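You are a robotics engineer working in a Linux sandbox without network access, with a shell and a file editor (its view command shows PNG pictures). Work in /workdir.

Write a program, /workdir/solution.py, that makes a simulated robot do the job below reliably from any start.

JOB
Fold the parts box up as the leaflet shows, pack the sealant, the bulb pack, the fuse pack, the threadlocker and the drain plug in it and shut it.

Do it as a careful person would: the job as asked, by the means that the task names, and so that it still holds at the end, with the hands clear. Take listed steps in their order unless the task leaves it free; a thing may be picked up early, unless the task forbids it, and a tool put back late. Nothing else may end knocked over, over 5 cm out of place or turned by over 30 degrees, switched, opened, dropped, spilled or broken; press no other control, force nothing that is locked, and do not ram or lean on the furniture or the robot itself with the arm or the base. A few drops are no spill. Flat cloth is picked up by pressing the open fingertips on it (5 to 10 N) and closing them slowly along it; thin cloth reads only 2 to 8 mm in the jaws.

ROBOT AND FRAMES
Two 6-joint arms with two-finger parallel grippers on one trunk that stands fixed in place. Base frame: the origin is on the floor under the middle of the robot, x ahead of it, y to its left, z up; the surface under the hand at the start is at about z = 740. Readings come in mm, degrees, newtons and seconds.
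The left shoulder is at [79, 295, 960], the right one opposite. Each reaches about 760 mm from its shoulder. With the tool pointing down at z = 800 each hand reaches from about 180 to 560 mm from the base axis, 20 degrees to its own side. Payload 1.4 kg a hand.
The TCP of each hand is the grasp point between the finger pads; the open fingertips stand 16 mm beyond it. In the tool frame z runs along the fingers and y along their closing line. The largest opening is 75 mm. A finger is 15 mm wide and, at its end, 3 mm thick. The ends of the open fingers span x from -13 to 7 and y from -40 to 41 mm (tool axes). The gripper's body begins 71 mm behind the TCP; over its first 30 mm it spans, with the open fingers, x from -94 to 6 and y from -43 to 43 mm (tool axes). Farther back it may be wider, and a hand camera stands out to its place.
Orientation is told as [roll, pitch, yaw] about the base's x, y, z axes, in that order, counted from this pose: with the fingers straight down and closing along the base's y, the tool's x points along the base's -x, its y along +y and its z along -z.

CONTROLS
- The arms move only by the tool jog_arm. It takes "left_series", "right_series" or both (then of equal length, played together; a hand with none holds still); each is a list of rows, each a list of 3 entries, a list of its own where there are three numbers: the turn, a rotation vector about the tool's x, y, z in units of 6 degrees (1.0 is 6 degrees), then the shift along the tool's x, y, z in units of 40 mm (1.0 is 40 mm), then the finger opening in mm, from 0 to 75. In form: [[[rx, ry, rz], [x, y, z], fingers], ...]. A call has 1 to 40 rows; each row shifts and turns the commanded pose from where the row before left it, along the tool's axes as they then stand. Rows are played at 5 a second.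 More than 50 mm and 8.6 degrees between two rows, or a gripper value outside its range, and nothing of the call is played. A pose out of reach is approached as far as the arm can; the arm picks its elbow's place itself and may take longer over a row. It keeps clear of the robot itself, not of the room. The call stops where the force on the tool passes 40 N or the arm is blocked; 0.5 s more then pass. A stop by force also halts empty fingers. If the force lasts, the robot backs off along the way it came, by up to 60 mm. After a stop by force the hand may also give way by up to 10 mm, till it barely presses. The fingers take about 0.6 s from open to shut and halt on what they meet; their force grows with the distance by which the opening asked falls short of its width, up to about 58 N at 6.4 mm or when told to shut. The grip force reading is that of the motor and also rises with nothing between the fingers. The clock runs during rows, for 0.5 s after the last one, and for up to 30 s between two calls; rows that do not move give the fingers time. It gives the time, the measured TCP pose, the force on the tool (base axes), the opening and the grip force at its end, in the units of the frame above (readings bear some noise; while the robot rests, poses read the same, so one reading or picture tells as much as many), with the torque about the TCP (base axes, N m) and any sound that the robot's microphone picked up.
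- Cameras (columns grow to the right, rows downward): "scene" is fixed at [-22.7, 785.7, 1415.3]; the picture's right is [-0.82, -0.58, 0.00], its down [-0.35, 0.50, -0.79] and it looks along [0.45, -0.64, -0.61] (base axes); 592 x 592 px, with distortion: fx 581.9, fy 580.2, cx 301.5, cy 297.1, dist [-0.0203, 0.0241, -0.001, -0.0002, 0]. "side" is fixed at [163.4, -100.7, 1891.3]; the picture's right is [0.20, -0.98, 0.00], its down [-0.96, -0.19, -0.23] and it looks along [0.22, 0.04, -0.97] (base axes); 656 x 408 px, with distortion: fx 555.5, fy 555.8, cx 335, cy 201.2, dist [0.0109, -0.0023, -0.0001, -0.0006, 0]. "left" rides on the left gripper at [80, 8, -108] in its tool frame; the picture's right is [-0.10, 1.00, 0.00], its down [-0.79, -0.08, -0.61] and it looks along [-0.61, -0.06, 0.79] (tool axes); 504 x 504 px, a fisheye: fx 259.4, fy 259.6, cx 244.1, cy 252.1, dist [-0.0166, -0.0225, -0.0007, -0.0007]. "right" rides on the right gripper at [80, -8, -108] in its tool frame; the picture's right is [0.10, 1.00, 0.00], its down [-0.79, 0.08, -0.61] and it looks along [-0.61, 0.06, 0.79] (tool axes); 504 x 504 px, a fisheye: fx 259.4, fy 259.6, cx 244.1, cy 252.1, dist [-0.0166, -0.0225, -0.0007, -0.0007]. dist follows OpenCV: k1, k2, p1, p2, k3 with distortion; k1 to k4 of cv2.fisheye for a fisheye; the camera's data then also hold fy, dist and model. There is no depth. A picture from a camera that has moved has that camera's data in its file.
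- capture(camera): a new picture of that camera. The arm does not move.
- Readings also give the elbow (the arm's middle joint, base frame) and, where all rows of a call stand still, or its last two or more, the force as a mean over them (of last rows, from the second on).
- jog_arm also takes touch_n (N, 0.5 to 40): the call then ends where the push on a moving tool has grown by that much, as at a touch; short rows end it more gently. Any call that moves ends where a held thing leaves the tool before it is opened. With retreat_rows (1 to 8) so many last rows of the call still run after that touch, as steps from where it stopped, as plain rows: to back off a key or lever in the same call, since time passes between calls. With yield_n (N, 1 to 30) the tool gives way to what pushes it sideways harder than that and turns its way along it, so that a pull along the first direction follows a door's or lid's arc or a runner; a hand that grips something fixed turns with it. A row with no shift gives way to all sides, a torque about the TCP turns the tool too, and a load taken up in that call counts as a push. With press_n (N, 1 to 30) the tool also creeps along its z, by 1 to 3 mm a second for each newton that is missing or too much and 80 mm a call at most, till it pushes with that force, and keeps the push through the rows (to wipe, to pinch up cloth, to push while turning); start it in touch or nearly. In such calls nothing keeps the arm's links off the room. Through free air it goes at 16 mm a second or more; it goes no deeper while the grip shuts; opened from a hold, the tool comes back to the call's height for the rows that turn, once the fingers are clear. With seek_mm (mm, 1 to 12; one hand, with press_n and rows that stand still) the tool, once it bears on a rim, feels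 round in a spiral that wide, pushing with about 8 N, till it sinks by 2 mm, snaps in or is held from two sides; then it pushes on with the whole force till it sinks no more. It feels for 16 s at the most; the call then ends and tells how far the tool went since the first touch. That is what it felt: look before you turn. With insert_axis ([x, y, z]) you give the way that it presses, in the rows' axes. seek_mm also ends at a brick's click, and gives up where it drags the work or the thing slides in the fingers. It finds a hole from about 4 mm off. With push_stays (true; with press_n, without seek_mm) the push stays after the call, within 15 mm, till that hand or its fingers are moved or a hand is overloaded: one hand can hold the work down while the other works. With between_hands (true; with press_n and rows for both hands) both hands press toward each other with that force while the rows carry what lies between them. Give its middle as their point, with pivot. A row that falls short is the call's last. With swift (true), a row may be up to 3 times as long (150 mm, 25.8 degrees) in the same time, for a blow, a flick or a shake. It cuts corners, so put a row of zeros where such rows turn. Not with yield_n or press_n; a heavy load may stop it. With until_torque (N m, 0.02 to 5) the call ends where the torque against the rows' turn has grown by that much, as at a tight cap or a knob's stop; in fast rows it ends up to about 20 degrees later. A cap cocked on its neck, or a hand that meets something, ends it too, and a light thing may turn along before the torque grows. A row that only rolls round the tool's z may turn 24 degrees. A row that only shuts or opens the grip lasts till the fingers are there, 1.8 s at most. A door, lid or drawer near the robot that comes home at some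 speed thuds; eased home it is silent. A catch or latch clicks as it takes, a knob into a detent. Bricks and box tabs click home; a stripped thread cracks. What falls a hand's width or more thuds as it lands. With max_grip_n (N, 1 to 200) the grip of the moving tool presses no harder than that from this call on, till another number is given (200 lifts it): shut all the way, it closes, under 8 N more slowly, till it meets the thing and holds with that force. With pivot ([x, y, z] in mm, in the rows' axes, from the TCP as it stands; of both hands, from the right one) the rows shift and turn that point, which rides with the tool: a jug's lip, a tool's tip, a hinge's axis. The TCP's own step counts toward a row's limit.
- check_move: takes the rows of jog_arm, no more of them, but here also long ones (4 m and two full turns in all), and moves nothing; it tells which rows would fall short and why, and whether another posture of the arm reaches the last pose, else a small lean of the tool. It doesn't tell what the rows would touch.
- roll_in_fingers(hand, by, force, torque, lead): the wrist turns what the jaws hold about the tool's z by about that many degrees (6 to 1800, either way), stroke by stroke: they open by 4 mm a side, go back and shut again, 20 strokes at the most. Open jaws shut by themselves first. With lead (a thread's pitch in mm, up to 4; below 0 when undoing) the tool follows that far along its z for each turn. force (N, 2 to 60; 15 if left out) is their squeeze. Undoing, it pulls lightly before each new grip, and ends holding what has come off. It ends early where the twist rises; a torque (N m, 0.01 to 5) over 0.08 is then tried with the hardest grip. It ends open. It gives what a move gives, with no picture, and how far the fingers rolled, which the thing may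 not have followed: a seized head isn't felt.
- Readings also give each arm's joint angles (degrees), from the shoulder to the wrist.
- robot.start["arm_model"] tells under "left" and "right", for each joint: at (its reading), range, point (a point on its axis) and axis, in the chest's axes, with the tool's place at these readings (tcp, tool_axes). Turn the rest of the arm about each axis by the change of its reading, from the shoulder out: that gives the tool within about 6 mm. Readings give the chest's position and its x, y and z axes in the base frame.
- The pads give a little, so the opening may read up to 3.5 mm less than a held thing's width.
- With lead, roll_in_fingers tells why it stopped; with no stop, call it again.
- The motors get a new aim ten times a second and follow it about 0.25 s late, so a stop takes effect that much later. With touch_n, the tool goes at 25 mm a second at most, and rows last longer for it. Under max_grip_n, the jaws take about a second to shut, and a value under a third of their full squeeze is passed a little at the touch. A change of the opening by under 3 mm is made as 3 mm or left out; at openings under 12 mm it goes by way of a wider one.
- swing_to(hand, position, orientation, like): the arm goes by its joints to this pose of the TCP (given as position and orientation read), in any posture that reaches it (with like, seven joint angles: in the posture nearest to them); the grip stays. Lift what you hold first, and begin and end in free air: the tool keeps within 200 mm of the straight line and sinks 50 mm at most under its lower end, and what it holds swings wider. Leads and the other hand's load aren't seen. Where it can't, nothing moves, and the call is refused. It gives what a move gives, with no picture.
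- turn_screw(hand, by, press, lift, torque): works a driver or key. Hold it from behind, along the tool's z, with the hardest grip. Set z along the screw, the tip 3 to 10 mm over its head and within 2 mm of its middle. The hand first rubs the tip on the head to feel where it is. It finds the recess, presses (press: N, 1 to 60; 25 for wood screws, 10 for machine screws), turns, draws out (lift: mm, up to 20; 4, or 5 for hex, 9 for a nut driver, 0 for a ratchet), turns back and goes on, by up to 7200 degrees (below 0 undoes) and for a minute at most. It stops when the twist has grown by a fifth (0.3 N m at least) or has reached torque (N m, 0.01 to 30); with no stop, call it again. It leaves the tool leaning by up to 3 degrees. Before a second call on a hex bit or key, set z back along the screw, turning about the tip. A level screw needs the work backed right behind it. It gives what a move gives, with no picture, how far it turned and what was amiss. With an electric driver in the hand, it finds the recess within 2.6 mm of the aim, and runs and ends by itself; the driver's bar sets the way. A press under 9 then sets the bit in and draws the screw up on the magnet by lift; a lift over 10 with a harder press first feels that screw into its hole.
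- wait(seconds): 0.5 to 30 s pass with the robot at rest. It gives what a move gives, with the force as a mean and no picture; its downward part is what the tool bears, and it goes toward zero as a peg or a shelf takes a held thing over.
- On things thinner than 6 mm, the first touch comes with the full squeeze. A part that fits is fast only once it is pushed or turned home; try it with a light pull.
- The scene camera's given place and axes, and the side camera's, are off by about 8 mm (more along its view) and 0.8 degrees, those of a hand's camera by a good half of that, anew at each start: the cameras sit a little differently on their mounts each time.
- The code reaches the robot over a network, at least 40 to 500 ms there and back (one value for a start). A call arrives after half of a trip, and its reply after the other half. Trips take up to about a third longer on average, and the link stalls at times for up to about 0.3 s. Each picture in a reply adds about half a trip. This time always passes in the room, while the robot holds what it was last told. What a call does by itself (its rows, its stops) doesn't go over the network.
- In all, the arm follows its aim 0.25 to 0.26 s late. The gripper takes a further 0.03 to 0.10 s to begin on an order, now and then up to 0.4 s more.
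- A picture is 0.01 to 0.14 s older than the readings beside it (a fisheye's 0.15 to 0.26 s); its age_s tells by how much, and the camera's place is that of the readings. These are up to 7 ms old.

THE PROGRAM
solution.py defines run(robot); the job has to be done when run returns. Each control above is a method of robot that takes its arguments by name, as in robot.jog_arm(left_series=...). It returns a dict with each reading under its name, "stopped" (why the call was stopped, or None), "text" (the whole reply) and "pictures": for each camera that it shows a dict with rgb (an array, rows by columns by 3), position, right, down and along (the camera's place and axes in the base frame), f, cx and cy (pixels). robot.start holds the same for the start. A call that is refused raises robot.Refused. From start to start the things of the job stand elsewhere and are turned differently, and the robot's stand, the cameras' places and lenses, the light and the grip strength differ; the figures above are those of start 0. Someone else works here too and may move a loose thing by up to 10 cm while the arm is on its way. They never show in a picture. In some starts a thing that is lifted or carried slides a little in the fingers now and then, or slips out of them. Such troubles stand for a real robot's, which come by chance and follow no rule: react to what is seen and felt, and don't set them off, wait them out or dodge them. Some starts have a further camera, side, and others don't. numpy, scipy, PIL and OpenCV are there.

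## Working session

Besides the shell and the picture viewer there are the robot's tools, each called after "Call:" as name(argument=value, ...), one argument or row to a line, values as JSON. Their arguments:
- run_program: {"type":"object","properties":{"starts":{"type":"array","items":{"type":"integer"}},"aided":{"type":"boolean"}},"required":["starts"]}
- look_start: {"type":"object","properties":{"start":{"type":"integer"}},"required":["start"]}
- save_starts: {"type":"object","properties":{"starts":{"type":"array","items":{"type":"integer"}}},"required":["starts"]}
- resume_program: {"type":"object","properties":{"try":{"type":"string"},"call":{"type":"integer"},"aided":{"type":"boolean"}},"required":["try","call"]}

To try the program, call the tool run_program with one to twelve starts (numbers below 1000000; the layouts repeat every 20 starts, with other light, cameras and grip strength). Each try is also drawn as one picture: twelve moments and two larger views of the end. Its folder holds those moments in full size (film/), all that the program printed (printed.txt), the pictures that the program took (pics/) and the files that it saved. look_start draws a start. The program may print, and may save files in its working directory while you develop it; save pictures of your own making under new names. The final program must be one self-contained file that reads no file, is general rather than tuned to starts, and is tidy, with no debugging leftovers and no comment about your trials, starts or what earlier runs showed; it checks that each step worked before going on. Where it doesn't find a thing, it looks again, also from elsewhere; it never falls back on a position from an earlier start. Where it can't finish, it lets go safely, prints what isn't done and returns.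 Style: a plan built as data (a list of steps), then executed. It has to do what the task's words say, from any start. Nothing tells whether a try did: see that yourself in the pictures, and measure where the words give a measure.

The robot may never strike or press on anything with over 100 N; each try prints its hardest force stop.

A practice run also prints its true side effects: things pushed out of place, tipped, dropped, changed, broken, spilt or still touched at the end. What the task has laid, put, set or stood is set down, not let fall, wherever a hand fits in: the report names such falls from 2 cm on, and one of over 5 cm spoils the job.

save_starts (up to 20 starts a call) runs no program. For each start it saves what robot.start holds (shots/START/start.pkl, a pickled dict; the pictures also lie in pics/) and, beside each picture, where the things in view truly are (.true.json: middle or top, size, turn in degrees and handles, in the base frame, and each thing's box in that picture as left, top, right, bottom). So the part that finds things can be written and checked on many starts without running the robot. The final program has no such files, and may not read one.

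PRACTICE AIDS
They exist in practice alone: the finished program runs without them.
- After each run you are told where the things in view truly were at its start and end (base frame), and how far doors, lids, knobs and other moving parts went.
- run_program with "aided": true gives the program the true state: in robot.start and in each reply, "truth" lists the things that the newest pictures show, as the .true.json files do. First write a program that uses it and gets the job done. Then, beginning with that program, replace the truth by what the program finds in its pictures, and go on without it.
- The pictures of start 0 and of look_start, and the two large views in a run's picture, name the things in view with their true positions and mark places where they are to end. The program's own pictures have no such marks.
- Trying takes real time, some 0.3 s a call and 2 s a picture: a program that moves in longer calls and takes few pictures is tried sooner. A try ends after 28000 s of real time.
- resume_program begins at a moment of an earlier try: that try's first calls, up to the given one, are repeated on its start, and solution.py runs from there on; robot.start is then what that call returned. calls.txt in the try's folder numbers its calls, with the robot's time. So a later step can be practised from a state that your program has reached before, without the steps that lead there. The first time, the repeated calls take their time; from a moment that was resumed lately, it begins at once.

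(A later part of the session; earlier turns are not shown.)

```bash
cd /workdir && cp src/p6_fold.py dev/p6_old.py && cat > src/p6_fold.py <<'EOF'
# ---------------------------------------------------------------- folding

HEEL = vec(7, 0, 16)                                    # what touches first when the hand leans to its camera's side
SPOTS = {"front": [("inner wall", -165), ("front wall", -110), ("floor", -20)], "back": [("flap", 308), ("lid", 240)]}


class Folder:
    """The hand movements that fold the box. Poses are told in the box's frame."""

    def __init__(self, bench):
        self.bench, self.box, self.hands = bench, bench.box, bench.hands
        names = ("left", "right") if self.box.mirrored else ("right", "left")
        self.front, self.back = (bench.arms[name] for name in names)
        self.arms = {"front": self.front, "back": self.back}
        self.station = self.choose_station()

    def way(self, pose, opening=None, force=(0, 0, 0), at=fingertip()):
        flip = vec(1, -1, 1) if self.box.mirrored else 1
        return Way(self.box.tool_pose(pose), opening, self.box.pose[:3, :3] @ np.asarray(force, float), at * flip)

    def raise_hand(self, arm, height=70):
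        """Takes off any force, then lifts the fingertips straight up to that height."""
        rise = TABLE + height - apply(arm.aim, fingertip())[2]
        self.bench.move(arm, Way(arm.aim), Way(shifted(arm.aim, Z * max(0, rise))), step=20)

    # ---- bringing the blank to where both hands can work at it

    def choose_station(self):
        """The box's place for folding: on the table, off the stand, and as far as can be from the chest."""
        outline = np.c_[RIM_POINT, np.zeros(len(RIM_POINT))]
        for x in np.arange(np.clip(self.bench.table_edge + 104, 372, 396), 339, -2):
            station = (MIRROR if self.box.mirrored else np.eye(4)) @ frame(None, (x, -38, TABLE))
            if self.bench.gap_to_fixtures(carried(outline, station)) > 16:
                break
        return station

    def astray(self):
        """How far the floor's rim or the lid's lies off its place at the station."""
        ends = [(0, -80, 0), (0, 200, 0)]
        return np.linalg.norm(apply(self.box.pose, ends) - apply(self.station, ends), axis=1).max()

    def pressing(self, arm, spot, z, force=0, opening=24):
        x, y, pitch, turned = spot
        yaw = (90 - turned) * (1 if arm is self.front else -1)
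        return self.way(hand_pose((x, y, z), yaw, pitch, at=HEEL), opening, (0, 0, -force), HEEL)

    def spot_to_slide(self, role):
        """Where a hand can press on flat card and reach all the way to the station."""
        arm, frames = self.arms[role], panel_frames(self.box.angles)

        def ease(spot):
            low, high = (self.pressing(arm, spot, z).pose for z in (2, 70))
            poses = [move @ pose for move in (np.eye(4), self.station @ inverse(self.box.pose)) for pose in (low, high)]
            body = arm.balls_at(arm.reach(shifted(low, 12 * Z))[0], 60)[:HAND_BALL_COUNT]
            return min(8, self.box.gap(body) - 3, *(self.bench.leeway(arm, pose, 60) for pose in poses))

        return max(((x, y, pitch, turned) for name, y in SPOTS[role] if apply(frames[name], (0, y, 0))[2] < 4
                    for x in (0, -45, 45) for pitch in (15, 30, 45) for turned in (0, 25, 50, 75, -25)), key=ease)

    def slide_to_station(self, press=10):
        """Both hands press on the card and slide it over the table."""
        spots = {arm: self.spot_to_slide(role) for role, arm in self.arms.items()}
        for arm, spot in spots.items():
            self.bench.travel(arm, self.pressing(arm, spot, 70, opening=60))
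        for heights, step in (([(10, 0)], 20), ([(2, 0), (2, press)], 4)):
            self.hands.move({arm: [self.pressing(arm, spot, *height, None) for height in heights]
                             for arm, spot in spots.items()}, step=step)
        for _ in range(3):
            shift, yaw = (self.station - self.box.pose)[:3, 3], heading(self.station @ inverse(self.box.pose))
            count, paths = int(max(norm(shift) / 7, abs(yaw) / 1.5)) + 1, {}
            for arm in spots:
                poses = [shifted(about(self.box.pose[:3, 3], Z, yaw * share) @ arm.aim, shift * share)
                         for share in np.linspace(0, 1, count + 1)]
                force = press * (0.55 * unit((poses[1] - poses[0])[:3, 3]) - Z)
                paths[arm] = [Way(pose, None, force, HEEL) for pose in poses]
            before = [apply(arm.pose, HEEL) * (1, 1, 0) for arm in spots]
            self.hands.move(paths, step=20, still=1)
            after = [apply(arm.pose, HEEL) * (1, 1, 0) for arm in spots]
            yaw = math.degrees(math.asin(np.cross(unit(before[1] - before[0]), unit(after[1] - after[0]))[2]))
            self.box.pose = shifted(about(before[0], Z, yaw) @ self.box.pose, after[0] - before[0])
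            if self.astray() < 4:
                break
        for arm in spots:
            arm.aim = shifted(arm.pose, 3 * Z)
        self.hands.move({arm: [Way(arm.aim), Way(shifted(arm.aim, 68 * Z))] for arm in spots}, step=20)
        self.bench.measure(self.front, {})

    # ---- holding the box for the other hand

    def press_card(self, arm, x, y, pitch=40):
        """Presses the card on the table with the fingertips."""
        def at_height(z, force=0):
            return self.pressing(arm, (x, y, pitch, 0), z, force)

        self.bench.approach(arm, lambda: at_height(75))
        self.bench.move(arm, at_height(12), step=20)
        self.bench.move(arm, at_height(2), at_height(2, 22), step=4)

    def gripping_front(self, z, opening, force=0):
        return self.way(hand_pose((30, -78, z), 0, 10), opening, (0, 0, -force))

    def grip_front(self, arm):
        """Grips the front wall, so that the box can neither slide nor tip."""
        self.bench.approach(arm, lambda: self.gripping_front(90, 32))
        self.bench.move(arm, self.gripping_front(28, 32), step=12)
        self.bench.move(arm, self.gripping_front(28, 0), still=4, max_grip_n=35)
        self.bench.move(arm, self.gripping_front(28, 0, 10))

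    def ungrip_front(self, arm):
        self.bench.move(arm, self.gripping_front(28, 0), self.gripping_front(28, 32), max_grip_n=200)
        self.bench.move(arm, self.gripping_front(90, 32), step=15)

    def on_front(self, y, z, force=0):
        at = fingertip(1, 14)
        return self.way(hand_pose((40, y, z), 0, 0, 55, at), 14, (0, 0, -force), at)

    def press_front(self, arm):
        """Presses on the front wall's top, with the hand leaning out of the lid's way."""
        self.bench.approach(arm, lambda: self.on_front(-95, 95))
        self.bench.move(arm, self.on_front(-78, 63), step=12)
        self.bench.move(arm, self.on_front(-77.5, 55), self.on_front(-77.5, 55, 18), step=4)

    def free_front(self, arm):
        self.bench.move(arm, self.on_front(-77, 56), self.on_front(-85, 62), self.on_front(-135, 66), step=10)

    # ---- single panels

    def break_crease(self, arm, name, along, yaw, pitch=0, angle=45, reach=None, press=21):
        """Lifts a flat panel: one fingertip presses behind the crease, the other takes its edge, and the hand rolls."""
        panel = PANELS[name]
        out, axis = panel.outward, fold_axis(name)
        span = (reach or panel.length) + 8
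        inner = -np.sign(rz(yaw)[:, 1] @ out)
        point = panel.hinge + abs(axis) * along - 8 * out + Z * (CARD / 2 - 1)

        def rolled(by, opening, height=0, force=0, command=None):
            at = fingertip(inner, opening) + vec(6 * (pitch > 0), 0, 0)
            pose = about(point, axis, by - 3.5) @ hand_pose(point, yaw, pitch, at=at)
            return self.way(shifted(pose, Z * height), opening if command is None else command, -force * (Z + out / 4), at)

        wide, tight = min(75, span + 7), span - 3
        self.bench.approach(arm, lambda: rolled(0, wide, 35))
        self.bench.move(arm, rolled(0, wide, 9), step=20)
        self.bench.move(arm, rolled(0, wide), rolled(0, wide, force=press), step=4)
        self.bench.move(arm, rolled(0, tight, force=press, command=0), still=4, max_grip_n=12.5)
        self.bench.move(arm, *(rolled(by, tight, force=press, command=0) for by in np.arange(6, angle + 1, 6)),
                        step=12, rotation=6.5)
        self.bench.move(arm, rolled(angle, tight, force=press, command=wide), rolled(angle, wide), rolled(angle - 10, wide, 50),
                        step=15, still=2)

    def fold_over(self, arm, name, along, yaw, pitch, peak, press, dwell, roll=0, opening=56):
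        """Takes a raised panel by its edge, folds it over as far as `peak` and keeps it pressed there."""
        panel, start = PANELS[name], min(88, self.box.angles[name])
        out, axis, length, radius = panel.outward, fold_axis(name), panel.length, 35
        hinge = panel.hinge + abs(axis) * along
        at = fingertip(np.sign(rz(yaw)[:, 1] @ out), opening) + 6 * X

        def tip(u, z, push=0, toward=90):
            c, s = cos_sin(toward)
            return self.way(hand_pose(hinge + u * out + z * Z, yaw, pitch, roll, at), opening, push * (c * Z - s * out), at)

        def behind(angle, push=0, gap=1.4):
            c, s = cos_sin(angle)
            return tip(radius * c + gap * s, radius * s - gap * c, push, min(160, 1.25 * angle - 22.5))

        def resistance(angle):
            return 5 * min(1, (angle - start + 5) / 55)

        def at_edge(angle):
            c, s = cos_sin(angle)
            below = np.interp(angle, (start, 90), (depth, length - radius))
            return tip(length * c - 9 * max(0, 1 - angle / 70), length * s - below, 0.8 * resistance(angle))

        edge = length * vec(*cos_sin(start))
        depth = min(edge[1] - 4, length - radius)
        self.bench.approach(arm, lambda: tip(edge[0] + 10, edge[1] + 35))
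        self.bench.move(arm, tip(edge[0] + 10, edge[1] - depth), step=15)
        self.bench.move(arm, *map(at_edge, np.arange(start, 90, 8)), behind(90, resistance(90)))
        ways = [behind(angle, resistance(angle)) for angle in (104, 120, 136) if angle <= peak]
        trim = self.hands.track(arm, ways, within=4, step=5)
        if peak > 136:
            self.bench.move(arm, *(behind(136 + (peak - 136) * share, 5 + (press - 5) * share)._replace(trim=trim * (1 - share))
                                   for share in (0.3, 0.6, 1)), step=4, still=2)
        self.hands.robot.wait(seconds=dwell)
        self.bench.move(arm, *(behind(angle, gap=4) for angle in np.arange(peak - 10, 85, -12)),
                        tip(16, radius), tip(16, length + 25), step=14, still=2)

    def fold_ear(self, arm, side, end, peak, dwell, pitch=0):
        """Grips an ear of a standing side and turns it in about its crease, as far as `peak`."""
        s, e = {"far": 1, "near": -1}[side], {"back": 1, "front": -1}[end]
        wall = side + " side"
        hinge = vec(101.5 * s, 78.2 * e, 35)
        grip = hand_pose(hinge + Y * e * (39 + 5 * s), -90 * s * e, pitch)
        rest = first = self.box.angles[f"{side} {end} ear"]

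        def turned(angle, opening, height=0, lean=88):
            pose = about(hinge, Z, s * e * angle) @ grip
            pose = about(apply(pose, fingertip()), Z, s * e * max(0, first - angle)) @ pose
            return self.way(shifted(about(PANELS[wall].hinge, fold_axis(wall), lean - 90) @ pose, Z * height), opening)

        while first < rest + 70 and min(self.bench.leeway(arm, turned(angle, 0).pose, 50) for angle in (rest, first)) < -2:
            first += 3
        wide, lean = min(75, 30 + first - rest), self.box.angles[wall]
        self.bench.approach(arm, lambda: turned(rest, wide, 55, lean))
        self.bench.move(arm, turned(rest, wide, 0, lean), step=15)
        self.bench.move(arm, *(turned(rest + (first - rest) * share, wide * (1 - share) + 13 * share)
                               for share in (0.25, 0.5, 0.75, 1)))
        self.bench.move(arm, turned(first, 0), still=4, max_grip_n=25)
        self.bench.move(arm, *(turned(angle, 0) for angle in np.linspace(first, peak, 20)[1:]),
                        step=10, rotation=8, still=5 * dwell)
        self.bench.move(arm, *(turned(angle, 0) for angle in np.linspace(peak, 86, 9)[1:]), turned(86, 0, lean=95),
                        step=10, rotation=8.2)
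        self.bench.move(arm, turned(86, 26, lean=95), still=1, max_grip_n=200)
        self.bench.move(arm, turned(86, 26, 55, 95), step=20, still=2)

    # ---- the double front wall

    @staticmethod
    def on_inner_wall(wall, curl, along):
        """A point on the inner wall's outer face, `along` from its crease."""
        top = np.interp(curl, (0, 40, 150, 180), (0, 10, 20, 65))
        angles = dict.fromkeys(HINGED, 0) | {"front wall": wall, "wall top": top, "inner wall": curl - top}
        return apply(panel_frames(angles)["inner wall"], (0, -141.3 - along, 0))

    def raise_front(self, arm, x=-5, pitch=30):
        """Scoops under the inner wall's edge, grips it, curls it over and raises the front wall with it."""
        def scoop(point, force=(0, 0, 0)):
            at = fingertip(-1, 32) + 6 * X
            return self.way(about(point, X, 45) @ hand_pose(point + x * X, 0, pitch, 0, at), 32, force, at)

        def held(wall, curl, opening=0, drawn=0, force=(0, 0, 0)):
            point = self.on_inner_wall(wall, curl, 22 + drawn) + x * X
            pose = hand_pose(point, 0, pitch, 0, fingertip(-1, CARD) + 6 * X)
            return self.way(about(point, X, 90 - wall - curl) @ pose, opening, force)

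        self.bench.approach(arm, lambda: scoop(vec(0, -206, 40)))
        edge = self.on_inner_wall(self.box.angles["front wall"], self.box.curl, 50.9)
        self.bench.move(arm, scoop(vec(0, -206, 14)), step=15)
        self.bench.move(arm, scoop(vec(0, -206, 6)), scoop(vec(0, edge[1] + 12, 6)),
                        scoop(self.on_inner_wall(8, 37, 22), (0, 2, 2)), held(8, 37, 13), step=5)
        self.bench.move(arm, held(8, 37), still=4, max_grip_n=40)
        path = [held(8 + 82 * share, 37 + 3 * share, force=(0, 2 + 2 * share, -2.5)) for share in np.linspace(0, 1, 16)[1:]]
        self.bench.move(arm, *path, step=10, rotation=7.5, still=1)
        self.hands.track(arm, path[-1:], within=4, still=10)
        self.bench.move(arm, held(70, 34), held(52, 26), step=10, rotation=7.5)
        self.bench.move(arm, held(52, 26, 22), held(52, 26, 22, 55), step=15, max_grip_n=200, still=2)

    def roll_front(self, arm, along=32):
        """One fingertip turns the inner wall down over the ears; then both fingers squeeze it home."""
        def prongs(point, roll, opening, force=(0, 0)):
            at = fingertip(1, opening)
            return self.way(hand_pose(point, 0, 0, roll, at), opening, (0, *force), at)

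        def pushing(facing):
            wall = np.interp(facing, (first, max(160, first + 50)), (rest, 91))
            roll, inward, down = (np.interp(facing, (140, 160, 180, 215, 245), values) for values in (
                (45, 42, 28, 5, 0), (3, 5, 5, 4, 2), (1, 2, 3, 4, 3)))
            point = self.on_inner_wall(wall, facing - wall, along + np.interp(facing, (200, 245), (0, 6)))
            outside = -83.5 - 48 * cos_sin(wall)[0] - 20 * (facing < 135)
            return prongs(point, roll, min(75, (point[1] - outside) / cos_sin(roll)[0]), (inward, -down))

        rest = self.box.angles["front wall"]
        first = rest + self.box.curl
        touch = self.on_inner_wall(rest, first - rest, along)
        self.bench.approach(arm, lambda: prongs(touch + vec(0, -45, 25), 45, 50))
        self.bench.move(arm, prongs(touch + vec(0, -14, 2), 45, 50), step=15)
        self.hands.track(arm, map(pushing, np.arange(245, first + 5, -17)[::-1]), step=6, times=2, within=4)
        self.bench.move(arm, prongs((0, -55, 20), 0, 36, (-1, -3)), prongs((0, -52, 12), -3, 38, (0, -3)),
                        prongs((0, -51, 5), -5, 40, (0, -5)), step=4, still=1)
        self.hook_tabs(arm)

    def hook_tabs(self, arm):
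        """Squeezes the inner wall upright at its foot, then rolls the hand, which shears the tabs down into their slots."""
        def squeezing(roll, opening, down, height=7, command=0):
            at = fingertip(-1, opening)
            pose = about(vec(0, -83, 53), X, min(0, roll + 5)) @ hand_pose((0, -83, height), 0, 0, max(roll, -5), at)
            return self.way(pose, command, (0, 0, -down), at)

        self.bench.move(arm, squeezing(-5, 26, 3), still=4, max_grip_n=25)
        self.bench.move(arm, squeezing(-5, 16, 2), still=4, max_grip_n=200)
        self.bench.move(arm, squeezing(-3, 10, 4, 9), still=1, max_grip_n=12)
        for roll in (-10, -15, -20):
            self.bench.move(arm, squeezing(roll, 10 - 0.6 * (roll + 5), 7, 9), rotation=3, still=1)
        self.bench.move(arm, squeezing(-20, 25, 0, 11, 34), squeezing(0, 15, 0, 14, 50), max_grip_n=200)
        self.bench.move(arm, squeezing(0, 15, 0, 85, 50), step=20, still=2)

    def press_tabs(self, arm, press=24):
        """Presses on the wall's top until the tabs click home."""
        def on_top(z, force=0):
            return self.way(hand_pose((0, -78, z), 90), 20, (0, 0, -force))

        self.bench.approach(arm, lambda: on_top(85))
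        self.bench.move(arm, on_top(60), step=10)
        self.bench.move(arm, on_top(55), on_top(55, press), step=4, still=2)
        self.bench.move(arm, on_top(55), on_top(85), step=12, still=2)

    # ---- the lid

    @staticmethod
    def on_lid(name, along, depth, wall, lid, flap=0, x=0):
        """A point of the lid or the flap at these angles: `along` from its crease and `depth` from its outer face."""
        angles = dict.fromkeys(HINGED, 0) | {"back wall": wall, "lid": lid, "flap": flap}
        return apply(panel_frames(angles)[name], (x, PANELS[name].hinge[1] + along, depth))

    def lift_lid(self, arm, wall=55, pitch=35):
        """Grips the flap and lifts the lid and the back wall with it."""
        rest = self.box.angles["flap"]

        def held(angle, flap, opening=0, drawn=0):
            point = self.on_lid("flap", 24 + drawn, CARD / 2, angle, 0, flap)
            return self.way(about(point, X, angle + flap - 90) @ hand_pose(point, 0, pitch), opening)

        self.bench.approach(arm, lambda: held(0, rest, 30, 50))
        self.bench.move(arm, held(0, rest, 30), step=12)
        self.bench.move(arm, held(0, rest), still=4, max_grip_n=25)
        self.bench.move(arm, *(held(angle, min(rest, 138 - angle)) for angle in np.linspace(0, wall, 12)[1:]), step=14, still=10)
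        self.bench.move(arm, *(held(angle, min(rest + 20, 138 - angle)) for angle in np.linspace(wall, 18, 5)[1:]), step=20)
        self.bench.move(arm, held(18, rest, 36), held(18, rest, 36, 55), step=15, max_grip_n=200, still=2)

    def pushing_lid(self, wall, lid, along=132, gap=0, force=0, pitch=10, x=0):
        point = self.on_lid("lid", along, -gap, wall, lid, x=x)
        roll = np.interp(wall + lid, (90, 170), (-52, -40))
        c, s = cos_sin(wall + lid)
        return self.way(about(point, X, roll) @ hand_pose(point, 0, pitch), 14, force * vec(0, -s, c))

    def raise_back(self, arm):
        """Reaches under the lifted lid, pushes the back wall upright, bends the lid a little and lets both rest on the fingers."""
        self.bench.travel(arm, self.pushing_lid(14, 0, 205))
        self.bench.move(arm, self.pushing_lid(5, 0, 185), self.pushing_lid(5, 0), step=12)
        self.bench.move(arm, *(self.pushing_lid(wall, 0, 132, 4, 1.5) for wall in np.linspace(10, 90, 12)), step=14)
        self.bench.move(arm, *(self.pushing_lid(91, lid, 132, 3, 1.5) for lid in np.linspace(0, 25, 5)[1:]), step=14, still=10)
        self.bench.move(arm, self.pushing_lid(90, 10, 132, 5), *(self.pushing_lid(wall, 10, 132, 15) for wall in (80, 65, 50, 38)),
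                        step=15, still=2)

    def on_top_of_lid(self, lid, reach, roll, opening, force=0, gap=0, wall=88):
        """One fingertip on the lid, `reach` from its front edge."""
        at = fingertip(1, opening)
        point = self.on_lid("lid", PANELS["lid"].length - reach, -gap, wall, lid, x=-15)
        return self.way(hand_pose(point, 0, 18, roll, at), opening, (0, 0, -force), at)

    def on_corner(self, lid, flap, reach, force=(0, 0), low=27, wall=88):
        """One fingertip on the lid, `reach` from its front edge, and the other on the flap."""
        upper = self.on_lid("lid", PANELS["lid"].length - reach, 0, wall, lid)
        line = upper - self.on_lid("flap", low, 0, wall, lid, flap)
        way = self.on_top_of_lid(lid, reach, math.degrees(math.atan2(line[2], line[1])), norm(line), wall=wall)
        return way._replace(force=self.box.pose[:3, :3] @ (0, *force))

    def shut_lid(self, arm):
        """Pushes the lid over, bends the flap in with the other finger and tucks it behind the front wall."""
        start = self.box.angles["back wall"]
        self.bench.move(arm, *(self.pushing_lid(wall, 10, 122, 4, 1, 14, -10) for wall in np.linspace(start, 90, 6)), step=14)
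        self.bench.move(arm, *(self.pushing_lid(90, lid, 122, 3, 1, 18, -15) for lid in np.linspace(10, 44, 6)[1:]), step=14)
        trim = self.hands.track(arm, [self.on_top_of_lid(50, 34, -44, 60), self.on_top_of_lid(50, 38, -22, 60),
                                      self.on_corner(50, 68, 40, low=30)], within=3, step=6)
        tuck = [self.on_corner(*place, (5, -1)) for place in ((56, 106, 46), (64, 106, 54), (71, 106, 64), (78, 103, 70))]
        trim = self.hands.track(arm, [self.on_corner(52, 88, 42, (3, -1), 29), *tuck], within=3, trim=trim, step=5)
        self.hands.track(arm, [self.on_top_of_lid(79, 70, -18, 75, 2)], within=3, trim=trim, step=5, rotation=4)
        self.bench.move(arm, self.on_top_of_lid(85, 70, -18, 75, 6), self.on_top_of_lid(92, 70, -18, 75, 12), step=5, still=5)
        self.bench.move(arm, self.on_top_of_lid(92, 70, -18, 75), self.on_top_of_lid(92, 70, -18, 75, gap=90), step=10, still=2)


EOF
cat > src/p7_pack.py <<'EOF'
# ---------------------------------------------------------------- moving the things

# Each thing's place on the box's floor: x, y and the way its length points.
SLOTS = {"sealant": (-13, 53, 0), "bulb pack": (-1, -21, 90), "fuse pack": (-56, -17, 0),
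         "threadlocker": (51, 5, 90), "drain plug": (-50, 21, 90)}
WORK_ROOM = corners_of((-190, -310, 0), (190, 430, 0))  # what the hands need round the box, in its frame
PAD = vec(-1, 0, 8)
LIFT, USUAL_PITCH = 34, 18
Carry = namedtuple("Carry", "arm pitch roll pick place")


class Packer:
    """Picks the things up and sets them down, out of the way or in the box."""

    def __init__(self, bench, station):
        self.bench, self.box, self.things, self.station = bench, bench.box, bench.things, station

    def slot(self, name):
        x, y, yaw = SLOTS[name]
        return self.box.tool_pose(frame(rz(yaw), (x, y, CARD)))

    def in_box(self, pose):
        return (abs(apply(inverse(self.box.pose), pose[:3, 3])[:2]) < (99, 78)).all()

    def above(self, pose):
        """How high a thing is lifted from there."""
        return 2 * LIFT if self.in_box(pose) else LIFT

    def opening(self, name, pose):
        return KINDS[name].width + (9 if self.in_box(pose) else 24)

    # ---- choosing how to hold a thing

    def grip(self, arm, name, pose, pitch, roll):
        """The hand's pose on a thing, from the side that leaves it the most room, and how much that is."""
        kind, opening = KINDS[name], self.opening(name, pose)
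        c, s = cos_sin(pitch)
        height = 3.5 + 8 * c + 7 * abs(s) + abs(cos_sin(roll)[1]) * opening / 2

        def ease(hand):
            least = min(self.bench.leeway(arm, shifted(hand, rise * Z), opening) for rise in (0, self.above(pose) + 15))
            if least < -20:
                return least
            balls = arm.balls_at(arm.reach(hand)[0], opening)
            gap = min(self.box.gap(balls[:HAND_BALL_COUNT]), self.bench.gap_to_things(balls[:HAND_BALL_COUNT], name))
            return min(least, 2 * gap + 2, gap_to_balls(balls, self.bench.hands.other(arm).balls()) - 25)

        yaws = range(0, 360, 180 if kind.length > kind.width else 30)
        return max(((ease(hand), hand) for hand in (pose @ hand_pose(height * Z, yaw, pitch, roll, PAD) for yaw in yaws)),
                   key=lambda grip: grip[0])

    def picks(self, name):
        """All ways to pick a thing up: what each costs, the room it leaves, and the beginning of a carry."""
        picks = []
        for arm in self.bench.arms.values():
            for pitch in range(-12, 55, 6):
                for roll in (0, -8, 8):
                    ease, hand = self.grip(arm, name, self.things[name], pitch, roll)
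                    cost = abs(pitch - USUAL_PITCH) / 12 + abs(roll) / 2 + (arm.side * hand[1, 3] < 0)
                    picks.append((cost, ease, Carry(arm, pitch, roll, hand, None)))
        return [pick for pick in picks if pick[1] > 0]

    def best_carry(self, name, picks, goal):
        """The best of the picks with which the thing can also be set down at the goal, or None."""
        best, chosen = -np.inf, None
        for cost, ease, carry in sorted(picks, key=lambda pick: pick[0]):
            if min(8, ease) - cost > best:
                there, hand = self.grip(carry.arm, name, goal, carry.pitch, carry.roll)
                if there > 0 and min(8, ease, there) - cost > best:
                    best, chosen = min(8, ease, there) - cost, carry._replace(place=hand)
        return chosen

    def gap_to_work(self, name, pose):
        """How far a thing lies from where the blank is, will be slid and will be folded."""
        blank = apply(self.box.pose, RIM_POINT * 1.06)
        hull = cv2.convexHull(np.float32(np.vstack([blank, apply(self.station, WORK_ROOM)])[:, :2]))
        corners = apply(pose, corners_of(*thing_block(name, pose)[:2]))
        return min(-cv2.pointPolygonTest(hull, tuple(corner[:2]), True) for corner in corners)

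    def balls_of(self, name, pose):
        low, high, _ = thing_block(name, pose)
        ends = [vec(max(0, high[0] - 11), y, 0) for y in (11 - high[1], high[1] - 11)]
        return carried(np.vstack([beads(end * (-1, 1, 1) + 11 * Z, end + 11 * Z, 5, 11) for end in ends]), pose)

    def parking_places(self, name):
        """Free places off the work, handy to pick from, the nearest first."""
        here = self.things[name][:3, 3]
        points = [vec(x, y * side, TABLE) for x in range(int(max(290, self.bench.table_edge + 65)), 570, 15)
                  for y in range(340, 506, 15) for side in (1, -1)]
        for point in sorted(points, key=lambda point: norm(point - here)):
            arm = self.bench.arms["left" if point[1] > 0 else "right"]
            for yaw in (0, 25 * arm.side):
                pose = frame(rz(yaw), point)
                balls = self.balls_of(name, pose)
                if (self.gap_to_work(name, pose) > 8 and self.bench.gap_to_things(balls, name) > 26
                        and self.bench.gap_to_fixtures(balls) > 40 and self.grip(arm, name, pose, USUAL_PITCH, 0)[0] > 6):
                    yield pose

    # ---- doing it

    def look_for(self, arm, name):
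        """Finds a thing again: from where the hand is, from higher up, and then from all round."""
        bench, here = self.bench, self.things[name][:3, 3]
        near = Grid(here[:2] - 150, here[:2] + 150, 2.5)
        views = [view_of(bench.shoot(arm))]
        if bench.spot(name, views, near):
            return
        bench.go_to(arm, np.clip(here[0] - 30, 300, 420), np.clip(here[1] * arm.side, 60, 460), 190, 0, 25, 0)
        views.append(view_of(bench.shoot(arm)))
        if not (bench.spot(name, views[1:], near) or bench.spot(name, high_views(bench.tour(SECOND_TOUR)), FAR_TABLE)):
            raise Trouble(f"the {name} is not to be seen")

    def go_over(self, arm, name, hand):
        """Brings the hand over the thing and looks. Gives how the thing lies off the place where it was thought to be."""
        known = self.things[name]
        self.bench.go_to(self.bench.hands.other(arm), *PARKED)
        over = shifted(hand, (self.above(known) + 15) * Z)
        self.bench.travel(arm, Way(over, self.opening(name, known) + 12), still=2)
        self.look_for(arm, name)
        yaw = wrapped(heading(self.things[name]) - heading(known), 180) * (KINDS[name].length > KINDS[name].width)
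        self.things[name] = frame(rz(yaw) @ known[:3, :3], self.things[name][:3, 3])
        if norm(over - arm.aim) > 1 or norm(self.things[name] - known) > 12 or abs(yaw) > 12:
            return None
        return self.things[name] @ inverse(known) @ hand

    def carry(self, name, carry, goal):
        """Takes the thing to the goal. Tells whether it did: it may not have been where it was thought to be."""
        bench, arm, kind = self.bench, carry.arm, KINDS[name]
        pick = self.go_over(arm, name, carry.pick)
        if pick is None:
            return False
        start, wide = self.things[name], self.opening(name, self.things[name])
        trim = bench.hands.track(arm, [Way(shifted(pick, 24 * Z), wide)], step=15, times=2, within=2)
        bench.move(arm, Way(pick, trim=trim / 2), step=8)
        bench.move(arm, Way(pick, 0, trim=trim / 2), still=4, max_grip_n=10)
        self.check_grip(arm, name)
        arm.load = carried(self.balls_of(name, self.things.pop(name)), inverse(pick))
        try:
            bench.move(arm, Way(shifted(pick, self.above(start) * Z)), step=10)
            bench.travel(arm, Way(shifted(carry.place, self.above(goal) * Z)), step=25)
            self.check_grip(arm, name)
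            bench.move(arm, Way(shifted(carry.place, 20 * Z)), step=10)
            bench.move(arm, Way(carry.place, force=-1.5 * Z), step=5, still=1)
        finally:
            where = arm.pose @ inverse(pick) @ start
            self.things[name] = frame(rz(heading(where)), (*where[:2, 3], TABLE + CARD * self.in_box(where)))
        arm.load = NO_BALLS
        bench.move(arm, Way(carry.place, self.opening(name, goal)), still=2, max_grip_n=200)
        bench.move(arm, Way(shifted(carry.place, (self.above(goal) + 15) * Z)), step=15, still=2)
        return True

    @staticmethod
    def check_grip(arm, name):
        if not -9 < arm.width - KINDS[name].width < 4:
            raise Trouble(f"the {name} is not rightly in the fingers")

    def draw_nearer(self, name, far=60):
        """Presses on a thing that can't be gripped where it lies and slides it toward the arm."""
        pose, bench = self.things[name], self.bench
        arm = bench.arms["left" if pose[1, 3] > 0 else "right"]
        out = pose[:2, 3] - (60, 300 * arm.side)
        yaw, top = math.degrees(math.atan2(out[1], out[0])), pose[:3, 3] + KINDS[name].height * Z

        def ease(hand):
            return min(8, *(bench.leeway(arm, shifted(hand, rise * Z), 14) for rise in (0, self.above(pose) + 15)))

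        def room(shift):
            balls = np.vstack([self.balls_of(name, shifted(pose, shift * share + 8 * Z)) for share in (0.3, 0.6, 1)])
            return min(25, bench.gap_to_things(balls, name), bench.gap_to_fixtures(balls), 3 * self.box.gap(balls),
                       3 * ease(shifted(hand, shift)), balls[:, 0].min() - bench.table_edge)

        hand = max((hand_pose(top, yaw + aside, pitch, at=HEEL) for aside in (0, -30, 30) for pitch in range(18, 67, 6)), key=ease)
        shift = max((rz(yaw + aside) @ X * -far for aside in (0, 25, -25, 50, -50, 90, -90, 135, -135, 180)), key=room)
        hand = self.go_over(arm, name, hand)
        if hand is not None:
            bench.move(arm, Way(shifted(hand, 10 * Z), 10), step=15)
            bench.move(arm, Way(hand), Way(hand, None, -6 * Z, HEEL), step=4)
            bench.move(arm, Way(shifted(hand, shift), None, 3 * unit(shift) - 6 * Z, HEEL), step=6)
            bench.move(arm, Way(arm.aim), Way(shifted(arm.aim, 40 * Z)), step=12, still=2)
            self.things[name] = shifted(self.things[name], shift)
            self.look_for(arm, name)

    def set_aside(self, name, picks):
        """Brings a thing a step nearer to a handy place."""
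        for _, place in zip(range(12 * bool(picks)), self.parking_places(name)):
            if carry := self.best_carry(name, picks, place):
                if self.carry(name, carry, place):
                    self.look_for(carry.arm, name)
                return
        self.draw_nearer(name)

    def in_the_way(self):
        return [name for name, pose in self.things.items() if not self.in_box(pose) and self.gap_to_work(name, pose) < 0]

    def make_room(self):
        """Sets aside what lies in the way of the folding."""
        for _ in range(12):
            options = [(name, self.picks(name)) for name in self.in_the_way()]
            if options:
                self.set_aside(*max(options, key=lambda option: len(option[1])))

    def pack(self, name):
        for _ in range(6):
            picks = self.picks(name)
            carry = self.best_carry(name, picks, self.slot(name))
            if not carry:
                self.set_aside(name, picks)
            elif self.carry(name, carry, self.slot(name)):
                self.bench.measure(carry.arm, {})
                return


EOF
python - <<'EOF'
p='/workdir/src/p2_box.py';s=open(p).read()
s=s.replace('''    def frames(self):''','''    @property
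    def curl(self):
        """The angle between the front wall and the inner wall."""
        return self.angles["wall top"] + self.angles["inner wall"]

    def frames(self):''')
s=s.rstrip('\n')+'\n\n\n'
open(p,'w').write(s)
EOF
python - <<'EOF'
import pickle,glob
for run in ('052','057'):
    print(run, open(glob.glob(f'/workdir/runs/{run}*')[0]+'/printed.txt').read()[-2600:])
EOF
grep -l "hook_tabs" /workdir/runs/*/solution.py
```

```text
052   pk near wing 104 [-59.8 251.   37.8] [-1.8 -0.1 -4. ] 56.7 #212 {'NWi': 108, 'NBE': 87, 'FBE': 86, 'flap': 20, 'FWi': 104, 'NS': 90, 'FS': 91} [373. -32.] -1
  pk near wing 120 [-55.7 250.7  35.3] [-3.3  1.2 -0.1] 56.7 #214 {'NWi': 115}
  pk near wing 136 [-47.7 248.8  29.4] [-0.1  3.7  1. ] 56.7 #217 {'NWi': 132}
  pk near wing [-27.5 257.7   9.3] [-6.6 -1.9  7.5] 56.7 #220 {'NWi': 172}
#222 {'NWi': 98} [372. -31.] -1
  pk flap 104 [  0.7 268.   41.6] [-4.1  2.9 -0.3] 30.8 #232 {'flap': 102}
  pk flap 120 [  1.9 259.1  37.2] [0.2 3.6 0.7] 30.5 #235 {'flap': 117}
  pk flap 136 [  1.8 252.3  32.2] [-0.4  3.8  3.9] 30.5 #237 {'flap': 132}
  pk flap [ -1.7 240.9  10.8] [ 0.8  3.5 13.9] 30.2 #240 {'flap': 172}
#242 {'flap': 104}
  pk [ -4.3 285.6  20.2] [ 0.2 -0.7  1.4] 2.4 #250 {'WT': 89, 'FW': 90, 'IW': 90}
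  pk [ -3.1 191.6 186. ] [-1.8  5.6 -1.2] 2.4 #252 {'flap': 87, 'lid': 13}
#256 {'flap': 93, 'lid': -2} [373. -30.] -1
  pk [ -1.1 263.1  63.1] [-1.3  1.5  0. ] 14.6 #259 {'flap': 120, 'NFE': 90}
  pk [ -1.9  88.1 182.2] [-1.5  2.3 -1. ] 14.3 #261 {'FBE': 87, 'BW': 13}
#264 {}
#268 {}
[ -5.4 -30.5 104.6] [-1.4  2.7 -0.1]
#271 {}
[ -5.1 -38.4  77.9] [-3.4  3.5  0.9]
#274 {}
[ -5.7 -40.9  54.4] [-3.6  4.1 -0.3]
#277 {}
[ -8.  -39.3  34.5] [1.  1.  1.4]
#280 {}
[-24.5 -13.3   4.1] [ 1.9 -2.2  9.1]
#283 {}
#287 {}

057   pk flap 104 [  1.5 268.3  41.8] [-2.3  1.5 -3.5] 30.5 #232 {'flap': 101, 'NBE': 87, 'FBE': 86, 'NWi': 98, 'FWi': 104, 'NS': 90, 'FS': 91} [372. -31.] -1
  pk flap 120 [  1.2 259.4  38.6] [-1.4  3.8  2. ] 30.5 #235 {'flap': 116}
  pk flap [  1.2 259.4  38.6] [-1.4  3.8  2. ] 30.5 #237 {}
#239 {'flap': 66}
  pk [ -2.9 193.5 186.1] [-1.4  4.8 -0.9] 2.4 #249 {'flap': 67, 'WT': 90, 'IW': 91, 'FW': 90, 'lid': 13}
#252 {'lid': 0, 'FBE': 87} [373. -29.] -2
#257 {'lid': 26}
     [ -0.5  26.9 165.3] [-3.3  3.6 -0.1] 14.3 [ 30.3 -80.   25.4]
#264 {'lid': 10, 'BW': 41} [374. -29.] -2
     [ -1.9 225.5 117.8] [-3.6 -2.1  0.5] 14.3 [ 37.5 -83.1  43. ]

/workdir/runs/048_start0/solution.py
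/workdir/runs/049_start0/solution.py
```

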